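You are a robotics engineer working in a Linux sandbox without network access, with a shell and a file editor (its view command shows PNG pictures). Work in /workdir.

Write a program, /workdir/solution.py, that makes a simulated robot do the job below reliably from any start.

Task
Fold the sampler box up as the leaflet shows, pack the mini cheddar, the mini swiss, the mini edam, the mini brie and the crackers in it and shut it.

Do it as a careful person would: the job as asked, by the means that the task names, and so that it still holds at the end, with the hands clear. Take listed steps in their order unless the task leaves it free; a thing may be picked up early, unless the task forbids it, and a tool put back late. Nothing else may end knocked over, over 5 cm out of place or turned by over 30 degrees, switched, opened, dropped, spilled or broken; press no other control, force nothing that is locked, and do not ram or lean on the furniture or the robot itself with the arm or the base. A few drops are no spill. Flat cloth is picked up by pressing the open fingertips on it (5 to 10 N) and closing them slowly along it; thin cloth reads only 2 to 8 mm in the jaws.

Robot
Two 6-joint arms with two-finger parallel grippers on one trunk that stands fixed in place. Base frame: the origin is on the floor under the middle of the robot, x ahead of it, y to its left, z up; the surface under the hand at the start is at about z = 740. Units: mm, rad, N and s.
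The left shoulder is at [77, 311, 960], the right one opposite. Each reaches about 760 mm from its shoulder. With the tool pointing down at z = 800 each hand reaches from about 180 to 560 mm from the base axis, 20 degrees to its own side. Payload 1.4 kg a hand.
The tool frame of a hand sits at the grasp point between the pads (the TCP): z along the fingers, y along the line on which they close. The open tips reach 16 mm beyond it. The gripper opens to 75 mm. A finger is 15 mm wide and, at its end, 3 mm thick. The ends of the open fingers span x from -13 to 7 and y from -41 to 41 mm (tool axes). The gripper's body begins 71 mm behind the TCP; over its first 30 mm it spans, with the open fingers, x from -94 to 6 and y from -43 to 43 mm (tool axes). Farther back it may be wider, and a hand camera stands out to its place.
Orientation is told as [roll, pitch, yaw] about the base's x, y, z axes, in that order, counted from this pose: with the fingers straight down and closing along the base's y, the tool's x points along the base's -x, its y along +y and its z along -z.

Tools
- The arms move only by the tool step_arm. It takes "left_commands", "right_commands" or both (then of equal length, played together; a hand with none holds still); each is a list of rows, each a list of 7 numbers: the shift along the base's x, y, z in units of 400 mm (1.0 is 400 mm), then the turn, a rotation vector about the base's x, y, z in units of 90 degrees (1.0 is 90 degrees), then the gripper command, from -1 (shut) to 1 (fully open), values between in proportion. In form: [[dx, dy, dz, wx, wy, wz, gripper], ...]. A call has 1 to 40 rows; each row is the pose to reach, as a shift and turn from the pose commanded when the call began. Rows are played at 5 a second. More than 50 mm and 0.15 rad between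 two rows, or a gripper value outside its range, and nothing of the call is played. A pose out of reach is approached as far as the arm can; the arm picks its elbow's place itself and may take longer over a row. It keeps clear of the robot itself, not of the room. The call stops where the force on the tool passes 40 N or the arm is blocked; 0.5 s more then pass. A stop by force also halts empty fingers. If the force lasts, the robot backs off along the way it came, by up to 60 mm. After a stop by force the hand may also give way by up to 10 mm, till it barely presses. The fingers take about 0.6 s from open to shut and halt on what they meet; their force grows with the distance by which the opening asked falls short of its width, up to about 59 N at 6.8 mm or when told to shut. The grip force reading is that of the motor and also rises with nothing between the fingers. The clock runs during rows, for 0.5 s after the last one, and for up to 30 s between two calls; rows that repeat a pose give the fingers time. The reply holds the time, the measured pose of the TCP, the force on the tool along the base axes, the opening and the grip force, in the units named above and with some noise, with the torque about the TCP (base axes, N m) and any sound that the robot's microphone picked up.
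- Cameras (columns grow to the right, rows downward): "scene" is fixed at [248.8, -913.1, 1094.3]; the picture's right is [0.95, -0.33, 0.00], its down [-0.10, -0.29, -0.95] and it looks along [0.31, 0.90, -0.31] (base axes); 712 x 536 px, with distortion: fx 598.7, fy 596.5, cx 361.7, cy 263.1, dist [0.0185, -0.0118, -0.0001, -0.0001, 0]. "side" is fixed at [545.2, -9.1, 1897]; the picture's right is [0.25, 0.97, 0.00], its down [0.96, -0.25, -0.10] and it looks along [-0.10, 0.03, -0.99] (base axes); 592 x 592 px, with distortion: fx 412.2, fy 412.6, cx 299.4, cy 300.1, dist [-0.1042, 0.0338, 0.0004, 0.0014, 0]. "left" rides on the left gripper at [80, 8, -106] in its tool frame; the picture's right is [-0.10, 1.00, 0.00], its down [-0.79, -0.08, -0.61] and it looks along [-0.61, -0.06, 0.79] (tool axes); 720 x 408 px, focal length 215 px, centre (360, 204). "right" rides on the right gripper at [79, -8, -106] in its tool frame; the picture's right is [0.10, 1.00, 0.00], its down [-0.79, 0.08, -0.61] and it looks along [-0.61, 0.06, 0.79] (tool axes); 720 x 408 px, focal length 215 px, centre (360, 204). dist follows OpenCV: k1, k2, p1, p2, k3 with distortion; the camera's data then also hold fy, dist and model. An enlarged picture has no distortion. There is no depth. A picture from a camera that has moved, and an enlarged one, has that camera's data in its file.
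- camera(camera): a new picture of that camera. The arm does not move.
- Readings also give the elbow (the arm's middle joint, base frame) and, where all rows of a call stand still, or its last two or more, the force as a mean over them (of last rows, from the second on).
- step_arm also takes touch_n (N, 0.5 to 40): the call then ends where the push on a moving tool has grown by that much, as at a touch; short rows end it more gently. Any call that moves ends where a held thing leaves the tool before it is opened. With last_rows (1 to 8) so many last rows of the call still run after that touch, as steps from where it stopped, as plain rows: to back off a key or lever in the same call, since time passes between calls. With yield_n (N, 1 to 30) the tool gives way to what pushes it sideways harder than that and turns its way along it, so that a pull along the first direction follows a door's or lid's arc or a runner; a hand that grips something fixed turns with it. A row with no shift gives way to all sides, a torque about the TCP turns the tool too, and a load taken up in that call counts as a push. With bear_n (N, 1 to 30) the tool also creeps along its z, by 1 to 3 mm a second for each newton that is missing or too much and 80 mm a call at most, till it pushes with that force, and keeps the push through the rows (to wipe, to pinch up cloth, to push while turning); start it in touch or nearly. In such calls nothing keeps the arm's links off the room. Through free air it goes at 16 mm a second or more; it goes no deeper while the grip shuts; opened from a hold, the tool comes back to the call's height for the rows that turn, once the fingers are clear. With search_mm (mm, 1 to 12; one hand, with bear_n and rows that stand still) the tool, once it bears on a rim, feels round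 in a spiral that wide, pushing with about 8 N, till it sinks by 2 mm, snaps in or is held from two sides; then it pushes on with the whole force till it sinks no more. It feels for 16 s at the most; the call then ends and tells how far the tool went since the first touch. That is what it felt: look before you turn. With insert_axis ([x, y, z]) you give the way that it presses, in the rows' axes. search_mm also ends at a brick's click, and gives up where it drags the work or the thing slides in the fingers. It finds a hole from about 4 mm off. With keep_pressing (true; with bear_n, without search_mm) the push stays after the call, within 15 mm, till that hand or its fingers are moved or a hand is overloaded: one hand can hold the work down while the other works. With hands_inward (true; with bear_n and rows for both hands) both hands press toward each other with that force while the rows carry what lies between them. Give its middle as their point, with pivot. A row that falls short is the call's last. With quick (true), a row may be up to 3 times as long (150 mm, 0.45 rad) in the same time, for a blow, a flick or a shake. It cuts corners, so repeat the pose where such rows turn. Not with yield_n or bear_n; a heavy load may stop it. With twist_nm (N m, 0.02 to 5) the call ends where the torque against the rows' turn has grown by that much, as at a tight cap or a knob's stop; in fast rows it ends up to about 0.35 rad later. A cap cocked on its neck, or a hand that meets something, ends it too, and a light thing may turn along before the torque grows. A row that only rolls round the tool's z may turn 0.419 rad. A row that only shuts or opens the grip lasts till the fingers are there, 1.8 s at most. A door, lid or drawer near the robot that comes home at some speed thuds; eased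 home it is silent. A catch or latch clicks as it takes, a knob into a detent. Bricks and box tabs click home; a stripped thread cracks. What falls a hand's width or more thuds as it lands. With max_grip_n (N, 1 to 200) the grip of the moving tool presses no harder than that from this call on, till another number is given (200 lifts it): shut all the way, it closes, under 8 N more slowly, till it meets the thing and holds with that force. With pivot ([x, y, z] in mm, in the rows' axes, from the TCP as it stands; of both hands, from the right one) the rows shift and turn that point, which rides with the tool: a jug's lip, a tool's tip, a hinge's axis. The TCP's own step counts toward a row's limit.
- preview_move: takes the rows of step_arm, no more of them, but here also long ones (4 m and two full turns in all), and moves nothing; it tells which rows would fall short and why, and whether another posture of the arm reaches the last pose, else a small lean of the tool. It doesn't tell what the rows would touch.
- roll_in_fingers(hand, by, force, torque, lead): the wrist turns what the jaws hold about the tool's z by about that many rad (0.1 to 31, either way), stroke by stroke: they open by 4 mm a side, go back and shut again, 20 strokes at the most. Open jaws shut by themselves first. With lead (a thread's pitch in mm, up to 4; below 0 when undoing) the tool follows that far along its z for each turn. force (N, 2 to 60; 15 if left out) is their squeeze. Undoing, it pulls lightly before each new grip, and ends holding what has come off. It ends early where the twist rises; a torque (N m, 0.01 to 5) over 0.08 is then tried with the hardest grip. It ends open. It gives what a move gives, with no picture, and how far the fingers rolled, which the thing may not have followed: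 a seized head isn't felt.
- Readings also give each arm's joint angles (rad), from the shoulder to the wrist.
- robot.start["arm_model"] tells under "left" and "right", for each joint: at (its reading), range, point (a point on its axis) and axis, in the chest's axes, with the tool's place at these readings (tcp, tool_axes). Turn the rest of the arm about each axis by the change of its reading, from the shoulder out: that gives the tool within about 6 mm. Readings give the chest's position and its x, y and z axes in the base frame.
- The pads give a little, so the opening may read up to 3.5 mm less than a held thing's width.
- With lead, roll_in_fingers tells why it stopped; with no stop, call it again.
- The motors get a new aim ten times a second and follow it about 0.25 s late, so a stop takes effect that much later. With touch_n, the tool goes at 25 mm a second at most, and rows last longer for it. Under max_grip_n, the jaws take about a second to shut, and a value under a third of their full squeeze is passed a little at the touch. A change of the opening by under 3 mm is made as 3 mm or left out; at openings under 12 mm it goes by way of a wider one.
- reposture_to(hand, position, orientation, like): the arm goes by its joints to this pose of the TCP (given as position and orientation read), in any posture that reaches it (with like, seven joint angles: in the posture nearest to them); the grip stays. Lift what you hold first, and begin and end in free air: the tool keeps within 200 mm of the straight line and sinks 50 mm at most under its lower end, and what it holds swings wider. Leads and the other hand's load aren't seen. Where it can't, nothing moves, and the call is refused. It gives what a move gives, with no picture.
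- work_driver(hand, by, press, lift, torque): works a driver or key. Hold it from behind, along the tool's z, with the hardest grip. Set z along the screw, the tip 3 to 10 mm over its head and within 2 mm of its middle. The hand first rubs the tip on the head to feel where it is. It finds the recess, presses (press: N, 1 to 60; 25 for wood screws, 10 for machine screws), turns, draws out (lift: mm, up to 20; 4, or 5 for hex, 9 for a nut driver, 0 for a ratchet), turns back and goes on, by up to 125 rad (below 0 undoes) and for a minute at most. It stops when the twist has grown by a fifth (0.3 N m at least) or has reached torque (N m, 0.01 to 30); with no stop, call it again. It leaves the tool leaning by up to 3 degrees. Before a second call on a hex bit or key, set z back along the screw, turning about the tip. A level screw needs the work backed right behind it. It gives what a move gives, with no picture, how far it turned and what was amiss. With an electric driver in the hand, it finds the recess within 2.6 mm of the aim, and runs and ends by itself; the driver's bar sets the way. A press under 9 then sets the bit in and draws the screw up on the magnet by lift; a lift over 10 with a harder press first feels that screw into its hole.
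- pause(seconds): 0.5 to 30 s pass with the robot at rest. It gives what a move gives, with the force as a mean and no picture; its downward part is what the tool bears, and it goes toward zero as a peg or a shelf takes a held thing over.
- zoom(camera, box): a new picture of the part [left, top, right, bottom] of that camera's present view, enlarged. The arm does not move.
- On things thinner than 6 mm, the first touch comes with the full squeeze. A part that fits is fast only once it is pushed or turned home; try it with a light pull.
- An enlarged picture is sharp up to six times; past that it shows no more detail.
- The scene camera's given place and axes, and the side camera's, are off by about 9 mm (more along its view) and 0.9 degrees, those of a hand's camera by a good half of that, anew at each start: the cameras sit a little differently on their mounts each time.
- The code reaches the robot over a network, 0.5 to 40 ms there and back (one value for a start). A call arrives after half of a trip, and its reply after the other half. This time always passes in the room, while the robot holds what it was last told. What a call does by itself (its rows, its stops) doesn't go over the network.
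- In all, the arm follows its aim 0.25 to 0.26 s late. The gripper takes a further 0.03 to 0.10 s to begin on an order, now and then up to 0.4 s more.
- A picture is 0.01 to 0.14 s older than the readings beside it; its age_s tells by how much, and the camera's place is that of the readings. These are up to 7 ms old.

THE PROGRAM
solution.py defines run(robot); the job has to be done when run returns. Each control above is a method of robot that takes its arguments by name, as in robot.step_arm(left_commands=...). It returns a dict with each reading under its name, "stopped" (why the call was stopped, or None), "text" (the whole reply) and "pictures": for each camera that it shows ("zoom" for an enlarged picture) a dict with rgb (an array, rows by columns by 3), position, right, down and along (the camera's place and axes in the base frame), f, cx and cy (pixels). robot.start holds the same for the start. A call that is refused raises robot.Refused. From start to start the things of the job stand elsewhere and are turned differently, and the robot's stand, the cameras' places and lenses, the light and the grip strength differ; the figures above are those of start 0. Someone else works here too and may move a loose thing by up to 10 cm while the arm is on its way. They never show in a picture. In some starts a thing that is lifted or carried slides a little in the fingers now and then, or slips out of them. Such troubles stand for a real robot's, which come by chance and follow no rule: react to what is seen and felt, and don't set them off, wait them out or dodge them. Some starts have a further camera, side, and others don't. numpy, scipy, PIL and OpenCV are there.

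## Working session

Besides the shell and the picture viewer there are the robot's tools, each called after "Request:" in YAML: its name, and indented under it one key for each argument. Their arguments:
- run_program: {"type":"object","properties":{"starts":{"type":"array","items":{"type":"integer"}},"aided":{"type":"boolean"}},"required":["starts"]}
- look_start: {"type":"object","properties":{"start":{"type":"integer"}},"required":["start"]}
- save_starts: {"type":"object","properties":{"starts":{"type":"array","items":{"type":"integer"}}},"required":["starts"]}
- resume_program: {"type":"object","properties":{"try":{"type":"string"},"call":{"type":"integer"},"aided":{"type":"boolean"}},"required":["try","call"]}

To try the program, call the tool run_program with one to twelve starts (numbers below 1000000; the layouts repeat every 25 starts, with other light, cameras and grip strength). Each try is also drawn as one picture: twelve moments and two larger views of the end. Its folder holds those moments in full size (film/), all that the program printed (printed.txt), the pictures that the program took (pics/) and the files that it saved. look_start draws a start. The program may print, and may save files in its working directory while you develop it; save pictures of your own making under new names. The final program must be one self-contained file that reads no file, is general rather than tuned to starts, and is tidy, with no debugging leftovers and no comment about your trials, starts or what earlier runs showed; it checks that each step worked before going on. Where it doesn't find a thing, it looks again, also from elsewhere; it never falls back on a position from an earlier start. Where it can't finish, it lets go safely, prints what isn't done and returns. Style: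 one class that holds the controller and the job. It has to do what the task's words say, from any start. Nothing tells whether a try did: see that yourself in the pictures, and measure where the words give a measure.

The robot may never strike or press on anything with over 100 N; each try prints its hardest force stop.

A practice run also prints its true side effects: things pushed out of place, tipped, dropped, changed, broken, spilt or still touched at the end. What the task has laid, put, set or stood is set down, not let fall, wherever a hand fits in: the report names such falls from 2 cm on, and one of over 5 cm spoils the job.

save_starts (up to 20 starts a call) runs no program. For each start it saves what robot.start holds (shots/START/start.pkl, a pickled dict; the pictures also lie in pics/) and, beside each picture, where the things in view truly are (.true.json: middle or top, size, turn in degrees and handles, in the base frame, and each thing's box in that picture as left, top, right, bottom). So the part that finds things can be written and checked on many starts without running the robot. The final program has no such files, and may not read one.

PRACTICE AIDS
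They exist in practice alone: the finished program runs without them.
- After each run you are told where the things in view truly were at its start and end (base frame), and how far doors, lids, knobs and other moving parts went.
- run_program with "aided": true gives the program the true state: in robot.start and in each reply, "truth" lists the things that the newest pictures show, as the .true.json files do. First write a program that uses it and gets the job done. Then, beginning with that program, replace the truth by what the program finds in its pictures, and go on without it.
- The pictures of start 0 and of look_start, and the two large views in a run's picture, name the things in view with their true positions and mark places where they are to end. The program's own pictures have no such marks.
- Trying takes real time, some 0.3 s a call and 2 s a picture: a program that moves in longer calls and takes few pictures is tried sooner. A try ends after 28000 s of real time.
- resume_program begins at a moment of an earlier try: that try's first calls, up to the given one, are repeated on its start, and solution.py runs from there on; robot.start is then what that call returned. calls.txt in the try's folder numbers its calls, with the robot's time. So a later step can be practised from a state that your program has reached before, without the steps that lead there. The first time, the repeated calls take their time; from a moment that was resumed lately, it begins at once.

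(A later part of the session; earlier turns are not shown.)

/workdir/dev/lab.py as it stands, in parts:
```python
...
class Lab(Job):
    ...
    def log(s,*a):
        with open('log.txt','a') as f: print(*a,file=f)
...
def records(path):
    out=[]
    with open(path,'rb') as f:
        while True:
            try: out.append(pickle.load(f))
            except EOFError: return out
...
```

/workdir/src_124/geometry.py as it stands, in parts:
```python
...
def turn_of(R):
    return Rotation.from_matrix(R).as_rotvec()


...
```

Request:
run_program:
  starts: [18,38,69,99,103,143]
  aided: true

```text
start 18: the program ran to its end; ended at 314 s after 487 calls; force stops 0; side effects: none; picture: runs/127_start18/film.png
truly, at the start (base frame, mm): sampler box middle [457.0, 105.0, 741.0], turned 176.0 degrees; mini cheddar middle [676.0, 394.0, 751.0], turned 152.0 degrees; sampler box inside top [457.0, 104.0, 743.0], turned 176.0 degrees; mini swiss middle [365.0, -425.0, 751.0], turned 167.0 degrees; mini edam middle [548.0, 463.0, 751.0], turned -150.0 degrees; mini brie middle [418.0, 430.0, 751.0], turned -96.0 degrees; crackers middle [545.0, -354.0, 751.0], turned -103.0 degrees; sampler box lid flap middle [428.0, -263.0, 741.0], turned to 0.0 degrees (shut 90.0, open 0.0); sampler box right lid wing middle [324.0, -140.0, 741.0], turned to 0.0 degrees (shut 90.0, open 0.0); sampler box lid middle [437.0, -145.0, 741.0], turned to 0.0 degrees (shut 90.0, open 0.0); sampler box right front ear middle [344.0, 242.0, 741.0], turned to -0.0 degrees (shut 90.0, open 0.0); sampler box inner wall middle [471.0, 292.0, 741.0], turned to 0.0 degrees (shut 90.0, open 0.0); sampler box wall top middle [469.0, 263.0, 741.0], turned to -0.0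 degrees (shut 90.0, open 0.0); sampler box left lid wing middle [550.0, -158.0, 741.0], turned to 0.0 degrees (shut 90.0, open 0.0); sampler box front wall middle [467.0, 233.0, 741.0], turned to -0.0 degrees (shut 90.0, open 0.0)
truly, at the end (base frame, mm): sampler box middle [457.0, 105.0, 741.0], turned 176.0 degrees; mini cheddar middle [632.0, 409.0, 751.0], turned 164.0 degrees; sampler box inside top [457.0, 104.0, 743.0], turned 176.0 degrees; mini swiss middle [365.0, -425.0, 751.0], turned 167.0 degrees; mini edam middle [548.0, 463.0, 751.0], turned -150.0 degrees; mini brie middle [418.0, 430.0, 751.0], turned -96.0 degrees; crackers middle [545.0, -354.0, 751.0], turned -103.0 degrees; sampler box left front ear middle [589.0, 223.0, 741.0], turned to -0.0 degrees (shut 90.0, open 0.0); sampler box inner wall middle [471.0, 292.0, 741.0], turned to 0.0 degrees (shut 90.0, open 0.0); sampler box wall top middle [469.0, 263.0, 741.0], turned to -0.0 degrees (shut 90.0, open 0.0); sampler box front wall middle [467.0, 233.0, 741.0], turned to -0.0 degrees (shut 90.0, open 0.0); sampler box leaflet middle [774.0, 117.0, 873.0], turned -96.0 degrees; sampler box left side middle [580.0, 96.0, 741.0], turned to 0.0 degrees (shut 90.0, open 0.0); sampler box lid flap middle [428.0, -263.0, 741.0], turned to 0.0 degrees (shut 90.0, open 0.0); sampler box right front ear middle [344.0, 242.0, 741.0], turned to -0.0 degrees (shut 90.0, open 0.0); sampler box right lid wing middle [324.0, -140.0, 741.0], turned to 0.0 degrees (shut 90.0, open 0.0)
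truly, parts that move: sampler box lid flap turns from 90 (shut) to 0 (open) degrees: 0 at the start, 0 to 0 on the way, 0 at the end; sampler box right lid wing turns from 90 (shut) to 0 (open) degrees: 0 at the start, 0 to 0 on the way, 0 at the end; sampler box lid turns from 90 (shut) to 0 (open) degrees: 0 at the start, 0 to 0 on the way, 0 at the end; sampler box right front ear turns from 90 (shut) to 0 (open) degrees: -0 at the start, -0 to -0 on the way, -0 at the end; sampler box inner wall turns from 90 (shut) to 0 (open) degrees: 0 at the start, 0 to 0 on the way, 0 at the end; sampler box wall top turns from 90 (shut) to 0 (open) degrees: -0 at the start, -0 to -0 on the way, -0 at the end; sampler box left lid wing turns from 90 (shut) to 0 (open) degrees: 0 at the start, 0 to 0 on the way, 0 at the end; sampler box front wall turns from 90 (shut) to 0 (open) degrees: -0 at the start, -0 to -0 on the way, -0 at the end

start 38: the program ran to its end; ended at 222 s after 347 calls; force stops 0; side effects: mini crackers broken; picture: runs/127_start38/film.png
truly, at the start (base frame, mm): sampler box middle [457.0, 7.0, 741.0], turned 156.0 degrees; mini cheddar middle [538.0, 316.0, 751.0], turned 102.0 degrees; sampler box inside top [456.0, 5.0, 743.0], turned 156.0 degrees; mini swiss middle [415.0, -426.0, 751.0], turned -148.0 degrees; mini edam middle [430.0, 365.0, 751.0], turned -24.0 degrees; mini brie middle [730.0, 206.0, 751.0], turned -147.0 degrees; crackers middle [516.0, -585.0, 751.0], turned 32.0 degrees; sampler box right lid wing middle [249.0, -179.0, 741.0], turned to 0.0 degrees (shut 90.0, open 0.0); sampler box right back ear middle [292.0, -59.0, 741.0], turned to 0.0 degrees (shut 90.0, open 0.0); sampler box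 lid middle [353.0, -222.0, 741.0], turned to 0.0 degrees (shut 90.0, open 0.0); sampler box back wall middle [404.0, -110.0, 741.0], turned to -0.0 degrees (shut 90.0, open 0.0); sampler box lid flap middle [304.0, -330.0, 741.0], turned to 0.0 degrees (shut 90.0, open 0.0); sampler box right side middle [345.0, 57.0, 741.0], turned to 0.0 degrees (shut 90.0, open 0.0); sampler box left lid wing middle [455.0, -272.0, 741.0], turned to 0.0 degrees (shut 90.0, open 0.0); sampler box left back ear middle [516.0, -160.0, 741.0], turned to 0.0 degrees (shut 90.0, open 0.0); sampler box left side middle [569.0, -44.0, 741.0], turned to 0.0 degrees (shut 90.0, open 0.0)
truly, at the end (base frame, mm): sampler box middle [457.0, 7.0, 741.0], turned 156.0 degrees; mini cheddar middle [538.0, 316.0, 751.0], turned 102.0 degrees; sampler box inside top [456.0, 5.0, 743.0], turned 156.0 degrees; mini swiss middle [415.0, -426.0, 751.0], turned -148.0 degrees; mini edam middle [430.0, 365.0, 751.0], turned -24.0 degrees; mini brie middle [730.0, 206.0, 751.0], turned -147.0 degrees; crackers middle [510.0, -591.0, 751.0], turned 36.0 degrees; sampler box left lid wing middle [455.0, -272.0, 741.0], turned to 0.0 degrees (shut 90.0, open 0.0); sampler box lid flap middle [304.0, -330.0, 741.0], turned to 0.0 degrees (shut 90.0, open 0.0); sampler box right front ear middle [398.0, 174.0, 741.0], turned to -0.0 degrees (shut 90.0, open 0.0); sign rest middle [425.0, -960.0, 749.0], turned -90.0 degrees; tasting sign middle [424.0, -960.0, 781.0], turned -90.0 degrees; sampler box lid middle [353.0, -222.0, 741.0], turned to 0.0 degrees (shut 90.0, open 0.0); toothpick pot middle [340.0, -950.0, 772.0], turned -90.0 degrees; sampler box inner wall middle [535.0, 177.0, 741.0], turned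 to 0.0 degrees (shut 90.0, open 0.0); sampler box right side middle [345.0, 57.0, 741.0], turned to 0.0 degrees (shut 90.0, open 0.0)
truly, parts that move: sampler box right lid wing turns from 90 (shut) to 0 (open) degrees: 0 at the start, 0 to 0 on the way, 0 at the end; sampler box right back ear turns from 90 (shut) to 0 (open) degrees: 0 at the start, 0 to 0 on the way, 0 at the end; sampler box lid turns from 90 (shut) to 0 (open) degrees: 0 at the start, 0 to 0 on the way, 0 at the end; sampler box back wall turns from 90 (shut) to 0 (open) degrees: -0 at the start, -0 to -0 on the way, -0 at the end; sampler box lid flap turns from 90 (shut) to 0 (open) degrees: 0 at the start, 0 to 0 on the way, 0 at the end; sampler box right side turns from 90 (shut) to 0 (open) degrees: 0 at the start, 0 to 0 on the way, 0 at the end; sampler box left lid wing turns from 90 (shut) to 0 (open) degrees: 0 at the start, 0 to 0 on the way, 0 at the end; sampler box left back ear turns from 90 (shut) to 0 (open) degrees: 0 at the start, 0 to 0 on the way, 0 at the end

start 69: the program ran to its end; ended at 523 s after 873 calls; force stops 0; side effects: none; picture: runs/127_start69/film.png
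truly, at the start (base frame, mm): sampler box middle [506.0, 1.0, 741.0], turned 157.0 degrees; mini cheddar middle [639.0, 392.0, 751.0], turned 159.0 degrees; sampler box inside top [506.0, 0.0, 743.0], turned 157.0 degrees; mini swiss middle [330.0, -472.0, 751.0], turned -166.0 degrees; mini edam middle [446.0, 339.0, 751.0], turned -97.0 degrees; mini brie middle [657.0, 257.0, 751.0], turned -32.0 degrees; crackers middle [480.0, -558.0, 751.0], turned -160.0 degrees; sampler box lid flap middle [362.0, -339.0, 741.0], turned to 0.0 degrees (shut 90.0, open 0.0); sampler box lid middle [408.0, -230.0, 741.0], turned to 0.0 degrees (shut 90.0, open 0.0); sampler box right lid wing middle [303.0, -189.0, 741.0], turned to 0.0 degrees (shut 90.0, open 0.0); sampler box left lid wing middle [511.0, -278.0, 741.0], turned to 0.0 degrees (shut 90.0, open 0.0); sampler box right front ear middle [443.0, 167.0, 741.0], turned to -0.0 degrees (shut 90.0, open 0.0)
truly, at the end (base frame, mm): sampler box middle [506.0, 1.0, 741.0], turned 157.0 degrees; mini cheddar middle [639.0, 392.0, 751.0], turned 159.0 degrees; sampler box inside top [506.0, 0.0, 743.0], turned 157.0 degrees; mini swiss middle [330.0, -472.0, 751.0], turned -166.0 degrees; mini edam middle [446.0, 339.0, 751.0], turned -97.0 degrees; mini brie middle [657.0, 257.0, 751.0], turned -32.0 degrees; crackers middle [467.0, -561.0, 751.0], turned -159.0 degrees; sampler box lid flap middle [362.0, -339.0, 741.0], turned to 0.0 degrees (shut 90.0, open 0.0); sampler box left lid wing middle [511.0, -278.0, 741.0], turned to 0.0 degrees (shut 90.0, open 0.0); sampler box lid middle [408.0, -230.0, 741.0], turned to 0.0 degrees (shut 90.0, open 0.0); sampler box right front ear middle [443.0, 167.0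, 741.0], turned to -0.0 degrees (shut 90.0, open 0.0); sampler box left back ear middle [570.0, -164.0, 741.0], turned to 0.0 degrees (shut 90.0, open 0.0); sign rest middle [425.0, -960.0, 749.0], turned -90.0 degrees; sampler box right lid wing middle [303.0, -189.0, 741.0], turned to 0.0 degrees (shut 90.0, open 0.0); tasting sign middle [424.0, -960.0, 781.0], turned -90.0 degrees; toothpick pot middle [340.0, -950.0, 772.0], turned -90.0 degrees
truly, parts that move: sampler box lid flap turns from 90 (shut) to 0 (open) degrees: 0 at the start, 0 to 0 on the way, 0 at the end; sampler box lid turns from 90 (shut) to 0 (open) degrees: 0 at the start, 0 to 0 on the way, 0 at the end; sampler box right lid wing turns from 90 (shut) to 0 (open) degrees: 0 at the start, 0 to 0 on the way, 0 at the end; sampler box left lid wing turns from 90 (shut) to 0 (open) degrees: 0 at the start, 0 to 0 on the way, 0 at the end; sampler box right front ear turns from 90 (shut) to 0 (open) degrees: -0 at the start, -0 to -0 on the way, -0 at the end; sampler box back wall turns from 90 (shut) to 0 (open) degrees: -0 at the start, -0 to -0 on the way, -0 at the end; sampler box right back ear turns from 90 (shut) to 0 (open) degrees: 0 at the start, 0 to 0 on the way, 0 at the end; sampler box right side turns from 90 (shut) to 0 (open) degrees: 0 at the start, 0 to 0 on the way, 0 at the end

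start 99: the program ran to its end; ended at 216 s after 337 calls; force stops 0; side effects: mini crackers broken; picture: runs/127_start99/film.png
truly, at the start (base frame, mm): sampler box middle [364.0, -15.0, 741.0], turned -162.0 degrees; mini cheddar middle [598.0, 275.0, 751.0], turned 114.0 degrees; sampler box inside top [365.0, -16.0, 743.0], turned -162.0 degrees; mini swiss middle [339.0, -575.0, 751.0], turned -67.0 degrees; mini edam middle [360.0, 285.0, 751.0], turned 144.0 degrees; mini brie middle [564.0, 154.0, 751.0], turned 97.0 degrees; crackers middle [543.0, -467.0, 751.0], turned -159.0 degrees; sampler box right back ear middle [286.0, -174.0, 741.0], turned to 0.0 degrees (shut 90.0, open 0.0); sampler box right lid wing middle [335.0, -292.0, 741.0], turned to 0.0 degrees (shut 90.0, open 0.0); sampler box back wall middle [404.0, -137.0, 741.0], turned to -0.0 degrees (shut 90.0, open 0.0); sampler box lid middle [442.0, -254.0, 741.0], turned to 0.0 degrees (shut 90.0, open 0.0); sampler box right side middle [247.0, -52.0, 741.0], turned to 0.0 degrees (shut 90.0, open 0.0); sampler box left back ear middle [521.0, -98.0, 741.0], turned to 0.0 degrees (shut 90.0, open 0.0); sampler box left lid wing middle [550.0, -222.0, 741.0], turned to 0.0 degrees (shut 90.0, open 0.0); sampler box lid flap middle [478.0, -366.0, 741.0], turned to 0.0 degrees (shut 90.0, open 0.0); sampler box left side middle [481.0, 23.0, 741.0], turned to 0.0 degrees (shut 90.0, open 0.0)
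truly, at the end (base frame, mm): sampler box middle [364.0, -15.0, 741.0], turned -162.0 degrees; mini cheddar middle [598.0, 275.0, 751.0], turned 114.0 degrees; sampler box inside top [365.0, -16.0, 743.0], turned -162.0 degrees; mini swiss middle [339.0, -575.0, 751.0], turned -67.0 degrees; mini edam middle [360.0, 285.0, 751.0], turned 144.0 degrees; mini brie middle [564.0, 154.0, 751.0], turned 97.0 degrees; crackers middle [537.0, -469.0, 751.0], turned -162.0 degrees; sampler box lid flap middle [478.0, -366.0, 741.0], turned to 0.0 degrees (shut 90.0, open 0.0); sampler box lid middle [442.0, -254.0, 741.0], turned to 0.0 degrees (shut 90.0, open 0.0); sampler box left lid wing middle [550.0, -222.0, 741.0], turned to 0.0 degrees (shut 90.0, open 0.0); sampler box right lid wing middle [335.0, -292.0, 741.0], turned to 0.0 degrees (shut 90.0, open 0.0); sampler box leaflet middle [730.0, -168.0, 873.0], turned -86.0 degrees; sampler box back wall middle [404.0, -137.0, 741.0], turned to -0.0 degrees (shut 90.0, open 0.0); sampler box left back ear middle [521.0, -98.0, 741.0], turned to 0.0 degrees (shut 90.0, open 0.0); sampler box inner wall middle [307.0, 164.0, 741.0], turned to 0.0 degrees (shut 90.0, open 0.0); sampler box right back ear middle [286.0, -174.0, 741.0], turned to 0.0 degrees (shut 90.0, open 0.0)
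truly, parts that move: sampler box right back ear turns from 90 (shut) to 0 (open) degrees: 0 at the start, 0 to 0 on the way, 0 at the end; sampler box right lid wing turns from 90 (shut) to 0 (open) degrees: 0 at the start, 0 to 0 on the way, 0 at the end; sampler box back wall turns from 90 (shut) to 0 (open) degrees: -0 at the start, -0 to -0 on the way, -0 at the end; sampler box lid turns from 90 (shut) to 0 (open) degrees: 0 at the start, 0 to 0 on the way, 0 at the end; sampler box right side turns from 90 (shut) to 0 (open) degrees: 0 at the start, 0 to 0 on the way, 0 at the end; sampler box left back ear turns from 90 (shut) to 0 (open) degrees: 0 at the start, 0 to 0 on the way, 0 at the end; sampler box left lid wing turns from 90 (shut) to 0 (open) degrees: 0 at the start, 0 to 0 on the way, 0 at the end; sampler box lid flap turns from 90 (shut) to 0 (open) degrees: 0 at the start, 0 to 0 on the way, 0 at the end

start 103: the program ran to its end; ended at 499 s after 849 calls; force stops 0; side effects: none; picture: runs/127_start103/film.png
truly, at the start (base frame, mm): sampler box middle [441.0, -62.0, 741.0], turned -166.0 degrees; mini cheddar middle [425.0, 234.0, 751.0], turned -41.0 degrees; sampler box inside top [441.0, -63.0, 743.0], turned -166.0 degrees; mini swiss middle [297.0, -288.0, 751.0], turned -74.0 degrees; mini edam middle [635.0, 233.0, 751.0], turned -65.0 degrees; mini brie middle [505.0, 339.0, 751.0], turned -116.0 degrees; crackers middle [574.0, -518.0, 751.0], turned -179.0 degrees; sampler box right side middle [322.0, -92.0, 741.0], turned to 0.0 degrees (shut 90.0, open 0.0); sampler box right back ear middle [353.0, -216.0, 741.0], turned to 0.0 degrees (shut 90.0, open 0.0); sampler box right front ear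 middle [290.0, 32.0, 741.0], turned to -0.0 degrees (shut 90.0, open 0.0); sampler box back wall middle [473.0, -186.0, 741.0], turned to -0.0 degrees (shut 90.0, open 0.0); sampler box right lid wing middle [395.0, -336.0, 741.0], turned to 0.0 degrees (shut 90.0, open 0.0); sampler box front wall middle [409.0, 63.0, 741.0], turned to -0.0 degrees (shut 90.0, open 0.0); sampler box wall top middle [402.0, 92.0, 741.0], turned to -0.0 degrees (shut 90.0, open 0.0); sampler box lid middle [503.0, -305.0, 741.0], turned to 0.0 degrees (shut 90.0, open 0.0); sampler box inner wall middle [395.0, 120.0, 741.0], turned to 0.0 degrees (shut 90.0, open 0.0)
truly, at the end (base frame, mm): sampler box middle [441.0, -62.0, 741.0], turned -166.0 degrees; mini cheddar middle [425.0, 234.0, 751.0], turned -41.0 degrees; sampler box inside top [441.0, -63.0, 743.0], turned -166.0 degrees; mini swiss middle [297.0, -288.0, 751.0], turned -74.0 degrees; mini edam middle [635.0, 233.0, 751.0], turned -65.0 degrees; mini brie middle [505.0, 339.0, 751.0], turned -116.0 degrees; crackers middle [551.0, -518.0, 751.0], turned 180.0 degrees; sampler box lid flap middle [533.0, -420.0, 741.0], turned to 0.0 degrees (shut 90.0, open 0.0); sampler box lid middle [503.0, -305.0, 741.0], turned to 0.0 degrees (shut 90.0, open 0.0); sampler box left lid wing middle [614.0, -280.0, 741.0], turned to 0.0 degrees (shut 90.0, open 0.0); sampler box right lid wing middle [395.0, -336.0, 741.0], turned to 0.0 degrees (shut 90.0, open 0.0); sampler box back wall middle [473.0, -186.0, 741.0], turned to -0.0 degrees (shut 90.0, open 0.0); sampler box left back ear middle [592.0, -155.0, 741.0], turned to 0.0 degrees (shut 90.0, open 0.0); sampler box right back ear middle [353.0, -216.0, 741.0], turned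 to 0.0 degrees (shut 90.0, open 0.0); sampler box inner wall middle [395.0, 120.0, 741.0], turned to 0.0 degrees (shut 90.0, open 0.0); sampler box leaflet middle [778.0, -161.0, 873.0], turned -90.0 degrees
truly, parts that move: sampler box right side turns from 90 (shut) to 0 (open) degrees: 0 at the start, 0 to 0 on the way, 0 at the end; sampler box right back ear turns from 90 (shut) to 0 (open) degrees: 0 at the start, 0 to 0 on the way, 0 at the end; sampler box right front ear turns from 90 (shut) to 0 (open) degrees: -0 at the start, -0 to -0 on the way, -0 at the end; sampler box back wall turns from 90 (shut) to 0 (open) degrees: -0 at the start, -0 to -0 on the way, -0 at the end; sampler box right lid wing turns from 90 (shut) to 0 (open) degrees: 0 at the start, 0 to 0 on the way, 0 at the end; sampler box front wall turns from 90 (shut) to 0 (open) degrees: -0 at the start, -0 to -0 on the way, -0 at the end; sampler box wall top turns from 90 (shut) to 0 (open) degrees: -0 at the start, -0 to -0 on the way, -0 at the end; sampler box lid turns from 90 (shut) to 0 (open) degrees: 0 at the start, 0 to 0 on the way, 0 at the end

start 143: the program ran to its end; ended at 250 s after 399 calls; force stops 0; side effects: mini crackers broken; picture: runs/127_start143/film.png
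truly, at the start (base frame, mm): sampler box middle [457.0, 105.0, 741.0], turned 176.0 degrees; mini cheddar middle [676.0, 394.0, 751.0], turned 152.0 degrees; sampler box inside top [457.0, 104.0, 743.0], turned 176.0 degrees; mini swiss middle [365.0, -425.0, 751.0], turned 167.0 degrees; mini edam middle [548.0, 463.0, 751.0], turned -150.0 degrees; mini brie middle [418.0, 430.0, 751.0], turned -96.0 degrees; crackers middle [545.0, -354.0, 751.0], turned -103.0 degrees; sampler box right front ear middle [344.0, 242.0, 741.0], turned to -0.0 degrees (shut 90.0, open 0.0); sampler box right side middle [334.0, 115.0, 741.0], turned to 0.0 degrees (shut 90.0, open 0.0); sampler box front wall middle [467.0, 233.0, 741.0], turned to -0.0 degrees (shut 90.0, open 0.0); sampler box wall top middle [469.0, 263.0, 741.0], turned to -0.0 degrees (shut 90.0, open 0.0); sampler box inner wall middle [471.0, 292.0, 741.0], turned to 0.0 degrees (shut 90.0, open 0.0); sampler box lid flap middle [428.0, -263.0, 741.0], turned to 0.0 degrees (shut 90.0, open 0.0); sampler box right back ear middle [324.0, -12.0, 741.0], turned to 0.0 degrees (shut 90.0, open 0.0); sampler box right lid wing middle [324.0, -140.0, 741.0], turned to 0.0 degrees (shut 90.0, open 0.0); sampler box left front ear middle [589.0, 223.0, 741.0], turned to -0.0 degrees (shut 90.0, open 0.0)
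truly, at the end (base frame, mm): sampler box middle [457.0, 105.0, 741.0], turned 176.0 degrees; mini cheddar middle [676.0, 394.0, 751.0], turned 152.0 degrees; sampler box inside top [457.0, 104.0, 743.0], turned 176.0 degrees; mini swiss middle [365.0, -425.0, 751.0], turned 167.0 degrees; mini edam middle [548.0, 463.0, 751.0], turned -150.0 degrees; mini brie middle [418.0, 430.0, 751.0], turned -96.0 degrees; crackers middle [542.0, -362.0, 751.0], turned -106.0 degrees; sampler box lid flap middle [428.0, -263.0, 741.0], turned to 0.0 degrees (shut 90.0, open 0.0); sampler box left lid wing middle [550.0, -158.0, 741.0], turned to 0.0 degrees (shut 90.0, open 0.0); sampler box lid middle [437.0, -145.0, 741.0], turned to 0.0 degrees (shut 90.0, open 0.0); sampler box right lid wing middle [324.0, -140.0, 741.0], turned to 0.0 degrees (shut 90.0, open 0.0); sampler box right front ear middle [344.0, 242.0, 741.0], turned to -0.0 degrees (shut 90.0, open 0.0); sampler box left back ear middle [570.0, -31.0, 741.0], turned to 0.0 degrees (shut 90.0, open 0.0); sampler box back wall middle [447.0, -23.0, 741.0], turned to -0.0 degrees (shut 90.0, open 0.0); sampler box inner wall middle [471.0, 292.0, 741.0], turned to 0.0 degrees (shut 90.0, open 0.0); sampler box wall top middle [469.0, 263.0, 741.0], turned to -0.0 degrees (shut 90.0, open 0.0)
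truly, parts that move: sampler box right front ear turns from 90 (shut) to 0 (open) degrees: -0 at the start, -0 to -0 on the way, -0 at the end; sampler box right side turns from 90 (shut) to 0 (open) degrees: 0 at the start, 0 to 0 on the way, 0 at the end; sampler box front wall turns from 90 (shut) to 0 (open) degrees: -0 at the start, -0 to -0 on the way, -0 at the end; sampler box wall top turns from 90 (shut) to 0 (open) degrees: -0 at the start, -0 to -0 on the way, -0 at the end; sampler box inner wall turns from 90 (shut) to 0 (open) degrees: 0 at the start, 0 to 0 on the way, 0 at the end; sampler box lid flap turns from 90 (shut) to 0 (open) degrees: 0 at the start, 0 to 0 on the way, 0 at the end; sampler box right back ear turns from 90 (shut) to 0 (open) degrees: 0 at the start, 0 to 0 on the way, 0 at the end; sampler box right lid wing turns from 90 (shut) to 0 (open) degrees: 0 at the start, 0 to 0 on the way, 0 at the end
```

```bash
cd /workdir && cat > dev/t_g6.py <<'EOF'
import sys,glob,re,numpy as np
np.set_printoptions(precision=1,suppress=True)
for d in sorted(glob.glob(f'/workdir/runs/{sys.argv[1]}_*')):
    L=[l.split() for l in open(d+'/log.txt') if l.startswith('G')]
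    print(d[14:],len(L),[l for l in open(d+'/log.txt') if 'Error' in l])
    for m in sorted({l[2] for l in L}):
        R=[l for l in L if l[2]==m]; F=np.array([[float(x) for x in re.match(r'([\d.]+)/([\d.]+)',l[6]).groups()] for l in R])
        print('  mode',m,'g0',np.percentile([float(l[3]) for l in R],[0,50,100]),'gap',np.percentile(F[:,0],[0,50,100]),'F',np.percentile(F[:,1],[0,10,50,90,100]),'stops',sum('stop' in ''.join(l) for l in R))
    odd=[l for l in L if re.search('stop|CRACK',''.join(l)) or max(float(re.match(r'[\d.]+/([\d.]+)',x).group(1)) for x in l[5:])>9]
    for l in odd[:5]+L[-1:]: print('     ',*l)
EOF
python dev/t_g6.py $(ls -dt runs/*_start18 | head -1 | sed 's/runs.//; s/_.*//')
```

```text
127_start103 75 []
  mode 0 g0 [43.2 43.8 44. ] gap [39.6 40.9 41.5] F [ 0.6  1.   2.3  4.6 12.9] stops 7
      G 2 0 43.2 40.9 43.2/0.1 40.9/5.1stop
      G 4 0 43.4 41.1 43.5/0.1 41.2/3.9stop
      G 8 0 43.2 40.9 43.2/0.1 40.9/4.9stop
      G 14 0 43.2 40.9 43.2/0.1 40.9/4.8stop
      G 17 0 43.2 40.9 43.2/0.0 40.9/5.0stop 40.9/5.1 40.9/5.7
      G 74 0 43.8 41.5 43.6/0.0 40.9/2.1
127_start143 31 []
  mode 1 g0 [44.2 44.5 45. ] gap [41.  41.2 42. ] F [0.  2.1 4.2 6.3 6.8] stops 3
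      G 7 1 45.0 41.3 45.0/0.0 41.5/2.4stop 41.5/2.8 41.5/2.7
      G 25 1 45.0 41.3 45.0/0.0 41.5/3.3 41.5/2.6stop 41.5/2.8
      G 30 1 44.5 40.8 44.5/0.0 41.0/0.0CRACKstop
      G 30 1 44.5 40.8 44.5/0.0 41.0/0.0CRACKstop
127_start18 40 []
  mode 0 g0 [41.2 41.7 42. ] gap [39.  39.8 41.2] F [ 0.   1.7  6.5 15.6 18.5] stops 0
  mode 1 g0 [42.2 43.  43. ] gap [39.2 39.8 40.4] F [ 1.3  3.1  6.3 10.1 16.3] stops 0
  mode 2 g0 [42.2 43.  43. ] gap [38.8 39.8 40.8] F [ 0.1  7.9 15.6 25.8 55.5] stops 1
      G 0 0 42.0 39.7 42.0/0.7 41.2/17.3
      G 2 2 43.0 38.7 42.8/0.1 40.8/21.6
      G 5 2 43.0 38.7 42.8/0.0 39.8/11.8 39.8/11.8 39.8/12.5
      G 8 2 43.0 38.7 42.8/0.2 39.8/12.0
      G 11 2 43.0 38.7 43.2/0.1 39.8/15.8 39.8/15.7 39.8/15.5
      G 39 0 42.0 39.7 42.0/0.1 39.2/0.0 39.2/0.2 39.2/0.2
127_start38 25 []
  mode 0 g0 [43.5 43.8 44.1] gap [40.8 41.5 41.8] F [0.1 2.4 3.7 4.8 5.9] stops 7
      G 1 0 43.5 41.2 43.5/0.0 41.1/5.5stop 41.1/5.2 41.1/4.8
      G 2 0 44.1 41.8 44.2/0.2 41.8/3.8stop
      G 3 0 43.8 41.5 43.9/0.1 41.5/3.7stop 41.5/4.0 41.5/3.2
      G 15 0 44.1 41.8 44.2/0.0 41.8/4.6stop 41.8/3.4 41.8/3.8
      G 16 0 43.8 41.5 43.5/0.1 41.5/4.9stop
      G 24 0 43.5 41.2 43.5/0.4 40.8/0.1CRACKstop
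127_start69 75 []
  mode 0 g0 [43.2 43.5 44.1] gap [41.  41.3 42. ] F [1.7 2.3 3.7 4.9 6.1] stops 16
      G 2 0 43.2 40.9 43.3/0.1 41.2/4.9stop
      G 5 0 43.2 40.9 43.3/0.0 41.0/4.4stop 41.0/4.5 41.0/4.5
      G 10 0 43.2 40.9 43.3/0.1 41.0/4.4stop
      G 21 0 44.1 41.8 44.1/0.0 42.0/4.8 41.9/3.4stop 41.6/2.4
      G 23 0 43.2 40.9 43.3/0.2 41.0/3.8stop 41.0/4.2stop 41.0/3.7
      G 74 0 43.2 40.9 43.3/0.1 41.0/4.6stop
127_start99 25 []
  mode 0 g0 [43.2 43.6 44. ] gap [41.2 41.4 42. ] F [0.1 2.3 4.3 6.1 6.5] stops 2
      G 1 0 43.6 41.3 43.6/0.1 41.6/5.9stop 41.4/5.8 41.4/5.2
      G 24 0 43.2 40.9 43.4/1.4 41.2/0.1CRACKstop
      G 24 0 43.2 40.9 43.4/1.4 41.2/0.1CRACKstop
```

```bash
cd /workdir
cd dev && cat > t_g7.py <<'EOF'
from lab import *
rows=[]
for d in sorted(glob.glob('/workdir/runs/127_*')):
    if d.endswith('t18'): continue
    L=[l.split() for l in open(d+'/log.txt') if l.startswith('G')]
    M=records(d+'/moves.pkl'); h='right'; T=[]
    for a,b,c in zip(M,M[1:],M[2:]):
        if 55<a[h]['gap']<61 and b[h]['gap']<46: T.append((b[h]['pose'],b['t']-a['t'],c['t']-b['t']))
    for i in range(1,min(len(L),len(T))):
        (p0,R0),(p,R)=T[i-1][0],T[i][0]
        rows.append((d[-3:],i,(p-p0)@R[:,1],np.degrees(turn_of(R@R0.T)[2]),T[i][1],T[i][2],float(L[i][3]),L[i][5],L[i][6],p[2]))
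for r in rows:
    if 'CRACK' in r[8] or abs(r[3])>5.6 or float(re.match(r'[\d.]+/([\d.]+)',r[8]).group(1))>7: print(r[0],r[1],'shift %.1f yaw %.1f t %.1f %.1f g0 %.1f'%r[2:7],*r[7:9],'z %.0f'%r[9])
A=np.array([[abs(r[2]),abs(r[3]),r[5],r[6],'stop' in r[8]] for r in rows if r[0]!='143'])
np.set_printoptions(precision=2)
print('stop',A[A[:,4]>0].mean(0),'none',A[A[:,4]==0].mean(0)); print(np.unique(A[:,2].round(1),return_counts=True))
EOF
python t_g7.py; grep "^G" ../runs/127_start18/log.txt | cut -d' ' -f3- | cut -c1-50 | head -30 | paste - - -
```

```text
103 20 shift 1.7 yaw 4.1 t 1.1 0.9 g0 43.2 43.2/0.0 39.6/12.9stop z 761
103 25 shift 3.2 yaw -5.9 t 1.2 1.1 g0 44.0 43.9/0.1 41.2/1.0 z 757
103 30 shift -1.0 yaw -6.0 t 1.1 1.1 g0 43.8 43.6/0.1 40.9/1.3 z 757
103 34 shift 0.3 yaw 6.8 t 1.1 1.1 g0 44.0 43.9/0.1 41.2/1.6 z 759
103 38 shift 3.1 yaw 6.0 t 1.1 1.1 g0 43.2 43.2/0.0 40.6/2.5 z 757
103 43 shift 1.4 yaw 6.8 t 1.1 1.1 g0 43.9 43.9/0.3 41.2/2.3 z 759
103 44 shift -0.6 yaw -6.1 t 1.1 1.1 g0 43.2 43.2/0.1 40.6/2.5 z 757
103 46 shift 0.7 yaw 5.7 t 1.1 1.1 g0 43.9 43.9/0.0 41.2/2.6 z 761
103 54 shift -3.5 yaw -6.2 t 1.1 1.1 g0 44.0 44.1/0.1 41.2/0.9 z 759
103 63 shift -1.4 yaw -7.6 t 1.1 1.2 g0 43.3 43.4/0.1 40.8/2.7 z 757
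143 30 shift -2.2 yaw -5.2 t 1.1 1.4 g0 44.5 44.5/0.0 41.0/0.0CRACKstop z 761
t38 24 shift -0.4 yaw 4.8 t 1.1 1.4 g0 43.5 43.5/0.4 40.8/0.1CRACKstop z 759
t69 44 shift 4.6 yaw -5.8 t 1.2 1.1 g0 43.5 43.5/0.0 41.2/3.1 z 758
t69 45 shift -4.0 yaw 5.8 t 1.2 1.1 g0 43.2 43.3/0.6 41.4/5.9 z 762
t69 59 shift 2.4 yaw 6.0 t 1.1 1.2 g0 43.2 43.3/0.1 41.2/5.5 z 759
t99 24 shift -0.0 yaw 5.1 t 1.2 0.8 g0 43.2 43.4/1.4 41.2/0.1CRACKstop z 762
stop [ 2.11  2.8   1.27 43.42  1.  ] none [ 2.14  2.54  1.14 43.68  0.  ]
(array([0.8, 0.9, 1. , 1.1, 1.2, 1.4, 1.5, 1.6, 1.8]), array([ 1,  7,  3, 98, 67,  7, 11,  1,  1]))
0 42.0 39.7 42.0/0.7 41.2/17.3	1 43.0 39.3 43.2/0.0 39.8/4.1 39.8/4.5 39.8/4.3	2 43.0 38.7 42.8/0.1 40.8/21.6
0 41.6 39.3 41.6/0.1 40.0/6.7 40.0/6.6 39.8/6.7	1 42.8 39.1 42.8/0.2 39.8/6.7	2 43.0 38.7 42.8/0.0 39.8/11.8 39.8/11.8 39.8/12.5
0 41.6 39.3 41.6/0.0 39.8/6.2	1 43.0 39.3 42.8/0.1 39.8/6.5 39.8/6.6 39.8/6.4	2 43.0 38.7 42.8/0.2 39.8/12.0
0 41.8 39.5 41.8/0.1 39.8/6.3 39.8/6.8 39.8/6.9	1 43.0 39.3 42.8/0.1 40.0/6.3	2 43.0 38.7 43.2/0.1 39.8/15.8 39.8/15.7 39.8/15.5
0 41.8 39.5 41.8/0.0 39.8/6.3	1 43.0 39.3 42.8/0.2 39.8/6.2 39.8/5.9 39.8/5.4	2 43.0 38.7 42.8/0.1 39.8/11.5
0 41.8 39.5 41.8/0.1 40.2/7.8 40.2/8.1 40.2/7.6	1 42.2 38.5 42.2/0.0 40.2/16.3	2 42.2 37.9 42.2/0.0 40.6/26.8 40.6/27.1 40.4/25.3
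0 41.2 38.9 41.6/1.0 40.8/18.5	1 42.6 38.9 42.6/0.1 40.4/10.5 40.4/10.4 40.4/10.1	2 42.4 38.1 42.4/0.1 39.6/17.3
0 41.6 39.3 41.6/0.0 40.6/11.5 40.6/11.8 40.6/10.6	1 42.6 38.9 42.4/0.0 40.0/8.1	2 43.0 38.7 43.0/0.0 40.0/15.6 40.0/15.5 40.0/15.6
0 42.0 39.7 42.0/0.0 39.8/5.5	1 43.0 39.3 43.0/0.2 40.4/8.7 40.4/8.4 40.4/8.1	2 42.4 38.1 42.2/0.1 39.6/16.8
0 41.6 39.3 41.6/0.0 39.8/6.7 39.8/6.6 39.8/6.7	1 42.6 38.9 42.8/0.1 39.8/6.0	2 42.8 38.5 42.8/0.2 39.6/11.7 39.6/11.9 39.6/11.4
```

```bash
cd /workdir; ls; ls dev; wc -l src/*.py; sed -n 150,330p src/job.py
```

```text
dev
pics
runs
shots
solution.py
src
src_093
src_095
src_098
src_104
src_105
src_111
src_118
src_124
start0
__pycache__
band.py
build.py
cf.py
cf2.py
ck.py
col3.pkl
core.py
crop.py
d2.py
d3.py
data.py
dry.py
e1.py
ed.py
el.py
el2.py
el3.py
el4.py
errmodel.py
errmodel2.py
exp.py
f2.py
f3.py
f4.py
feas.py
feas.txt
furn.pkl
geo.py
gp.py
guard2.pkl
handfit.py
hf.py
hf11.pkl
hf4.pkl
hf7.pkl
ident.py
ig.py
itm.pkl
itm0.py
itm1.py
itm2.py
itm3.py
itm4.py
iv.py
jc.py
job.py
lab.py
lay.py
lib.py
ll.sh
m.png
m2.png
mem.py
mklab.py
model.py
montage.py
mv.py
ob.py
ov.py
pack.py
par.sh
park.py
pic.py
plan.py
rect.png
rect.py
sh.py
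sm.py
t1.py
t2.py
t3.py
t4.py
t5.py
t6.py
t7.py
t8.py
t_c.py
t_cal.py
t_col.py
t_col2.py
t_col3.py
t_core.py
t_e.py
t_edge.py
t_first.py
t_g4.py
t_g5.py
t_g6.py
t_g7.py
t_guard.py
t_guard2.py
t_guard3.py
t_h.py
t_p.py
t_plan.py
t_r.py
t_r2.py
t_r3.py
t_r4.py
t_s.py
t_tips.py
t_w.py
tb.py
tips.py
tk.py
tl.py
truths.py
vision.py
why.py
x_grip.py
x_grip2.py
x_grip3.py
x_grip4.py
x_grip5.py
   457 src/geometry.py
   518 src/job.py
   196 src/planner.py
   225 src/rig.py
   203 src/sight.py
   433 src/strokes.py
   506 src/vision.py
  2538 total

    def brace(self, stroke, last=-2):
        self.approach(stroke)
        self.follow({stroke.hand: stroke.keys[2:last]}, 1, 3)

    def shut(self, closer, front_brace, tuck, back_brace):
        rear, h, bent = closer.hand, tuck.hand, "tilt" in closer.pick
        self.arrive(front_brace)
        self.brace(front_brace)
        self.arrive(closer)
        self.approach(closer)
        self.follow({rear: closer.keys[2:-2 if bent else None]}, 0, 4, patience=1)
        self.angles.update(back=90, lid=closer.keys[-1].angles["lid"])
        self.follow({h: front_brace.keys[-2:]})
        self.travel(h, tuck.q[0], tuck.keys[0].gap, 2)
        self.brace(tuck, 3)
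        if not bent:
            self.withdraw(rear, -45 * closer.keys[-1].R[:, 2])
            self.travel(rear, back_brace.q[0], 0.0, 2)
            self.brace(back_brace)
        *_, braced, away, over = (closer if bent else back_brace).keys
        for attempt in range(3):
            keys = [raised(k, -1.5 * attempt, 3 * attempt * self.outward("back"), k.step) for k in tuck.keys]
            for k in keys[3:9]:
                self.follow({h: [k], rear: [changed(braced, push=braced.push - k.push * [1, 1, 0, 0, 0, 0])]}, 1, 3, most=4, max_grip_n=200)
            self.trim[h] = self.trim[h] / 3
            for k in keys[9:-2]:
                self.follow({h: [k], rear: [braced]}, 1)
            if self.miss(h, tuck.keys[-3])[2] < 4:
                break
        self.follow({h: tuck.keys[-2:]})
        self.follow({rear: [away, over]})
        self.angles.update(lid=90, flap=90)
        self.stand_by()

    def shift(self, goal, stroke):
        h, keys = self.begin(stroke)
        self.follow({h: keys[2:3]}, 1, 4)
        self.follow({h: keys[3:4]}, 4, max_grip_n=25)
        self.follow({h: keys[4:-2]}, 0, 3)
        self.settle(h, keys[-3], 1.5, 2)
        self.place = goal
        self.follow({h: keys[-2:-1]}, 2)
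        self.follow({h: keys[-1:]})
        self.finish(stroke)

    def fetch(self, name, stroke):
        self.arrive(stroke, name)
        self.approach(stroke)
        self.follow({stroke.hand: stroke.keys[2:]})
        self.items[name] = changed(self.items[name], place=stroke.pick["goal"])
        self.finish(stroke)

    def grasp(self, h, item, down):
        """The jaws close slowly to little less than the item's width, since a limit on their force alone is passed at the touch."""
        for opening in item.width - item.give - 0.3 * np.arange(5):
            if item.give < 4:
                # Under a limit the jaws go in steps of 4 mm, and a brittle item bears only part of one.
                self.follow({h: [changed(down, opening=opening + 4)]}, 2, max_grip_n=200)
            for _ in range(2):
                self.follow({h: [changed(down, opening=opening)]}, 2, max_grip_n=2)
            if self.squeeze(h) > 2:
                p, R = self.pose(h)
                return SimpleNamespace(name=item.name, corners=(item_corners(item, item.place) - p) @ R, opening=opening)
            self.follow({h: [down]}, 4)
        raise Setback(f"the {item.name} was missed")

    def carry(self, name, pick, put):
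        h, (over, near, down) = pick.hand, pick.keys
        self.arrive(pick, name)
        self.approach(pick)
        self.follow({h: [down]}, 1, 4)
        self.carrying = self.grasp(h, self.items[name], down)
        try:
            self.follow({h: [changed(over if self.is_inside(self.items[name].place) else near, opening=self.carrying.opening)]})
            self.set_down(name, put)
        except Setback:
            if self.has_lost_load():
                self.carrying = None
                self.withdraw(h, 20 * UP, gap=down.gap)
            elif self.carrying:
                self.berth = min(self.berth + 10, 45)
                self.set_down(name, pick, check=False)
            raise
        finally:
            self.carrying = None
        self.finish(put)

    def set_down(self, name, stroke, check=True):
        h, (over, near, down) = stroke.hand, (changed(k, opening=self.carrying.opening) for k in stroke.keys)
        inside = self.is_inside(stroke.pick["place"])
        self.travel(h, stroke.q[0 if inside else 1], near.opening, 2)
        if self.has_lost_load():
            raise Setback(f"the {name} has slipped")
        if inside and check:
            self.confirm(h, down.tip)
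        self.follow({h: [near]}, 1, 3)
        self.settle(h, near)
        self.follow({h: [down]}, 1, 4)
        self.carrying, opening = None, self.gap(h) + 9
        self.note(name, stroke.pick["place"])
        self.follow({h: [changed(down, opening=opening)]}, 3)
        self.follow({h: [changed(k, opening=opening) for k in (near, over)]})

    def retreat(self):
        """Let go, back out along the fingers and stand by."""
        for h in (self.working, OTHER[self.working]) * 2:
            p, R = self.pose(h)
            with suppress(Setback):
                if p[2] < TABLE + 150:
                    gripping = self.squeeze(h) > 1 and self.gap(h) > 1
                    self.withdraw(h, -35 * R[:, 2], 35 * UP, gap=min(self.gap(h) + 20 * gripping, 75))
            with suppress(Setback):
                self.stand_by(h)
        for h in HANDS:
            if not self.is_parked(h, 0.3):
                with suppress(Setback):
                    self.escape(h)

    # ---- deciding what to do

    def attempt(self, label, plan, action, *arguments, most=10):
        """Carry a plan out, unless it has none or has failed too often."""
        if self.tries(label) >= most:
            raise Stuck(label)
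        self.tried.setdefault(label, []).append(plan.strokes)
        if not plan.strokes:
            raise Setback(f"no way to {label}")
        action(*arguments, *plan.strokes)

    def tries(self, label):
        return len(self.tried.get(label, ()))

    def afresh(self, label):
        """The present knowledge, to plan other strokes with than those that were tried for a step."""
        return self.supposing(shunned=[stroke for strokes in self.tried.get(label, ()) for stroke in strokes])

    def panel_step(self, name, top, home):
        if self.angles[name] > 14:
            return step("fold the " + name, home, lambda job: job.plan_fold(name, top), partial(self.fold, name, top))

        def plan(job):
            lift, then = job.plan_lift(name), job.supposing(angles={**job.angles, name: 22}).plan_fold(name, top)
            return changed(min(lift, then, key=lambda p: p.score), strokes=lift.strokes)

        return step("lift the " + name, home, plan, partial(self.lift, name))

    def folding_steps(self):
        """The steps that the leaflet allows next; none once the box is folded up."""
        a = self.angles

        def x_for(side):
            return 432 if self.outward(side)[0] < 0 else 400

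        sides = [side for side in SIDES if a[side] < 77 and all(a[ear] < 30 for ear in subtree(side)[1:])]
        if sides:
            return [self.panel_step(side, 152, (x_for(side), 30)) for side in sides]
        ears = [ear for ear in EARS if a[ear] < (72 if "front" in ear else 80) and a["back"] < 8]
        if ears:
            return [step("fold the " + ear, (x_for(PANELS[ear].parent), 20), lambda job, ear=ear: job.plan_ear(ear, 175),
                         partial(self.fold_ear, ear, 175)) for ear in ears]
        if not self.latched:
            if sum(a[name] for name in ROLLED) < 14:
                return [step("lift the inner wall", (432, 110), lambda job: job.plan_lift("inner"), partial(self.lift, "inner"))]
            if a["front"] < 18 and a["top"] < 25:
                return [step("raise the front wall", (425, 110), lambda job: job.plan_front(job.raise_options), self.raise_front)]
            if a["top"] < 35:
                return [step("crease the wall's top", (425, 110), lambda job: job.plan_alone(job.crease_options), self.crease_top)]
            return [step("roll the front wall", (425, 110), lambda job: job.plan_front(job.roll_options), self.roll)]
        if not self.clicked and self.tries("press the tabs home") > self.tries("seat the tabs") < 3:
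            return [step("seat the tabs", (425, 110), lambda job: job.plan_alone(job.seat_options), self.seat_tabs)]
        if not self.clicked and self.tries("press the tabs home") < 4:
            return [step("press the tabs home", (425, 110), lambda job: job.plan_alone(job.press_options), self.press_tabs)]
        if a["back"] < 8:
            wings = [wing for wing in WINGS if a[wing] < 84]
            if wings:
                return [self.panel_step(wing, 172, (425, 110)) for wing in wings]
            if a["flap"] < 48:
                return [self.panel_step("flap", 106, (425, 110))]
            return [step("raise the lid", (425, 110), lambda job: job.plan_prop(60 + 12 * (job.tries("raise the lid") % 3)), self.prop)]
        if a["back"] < 24:
```

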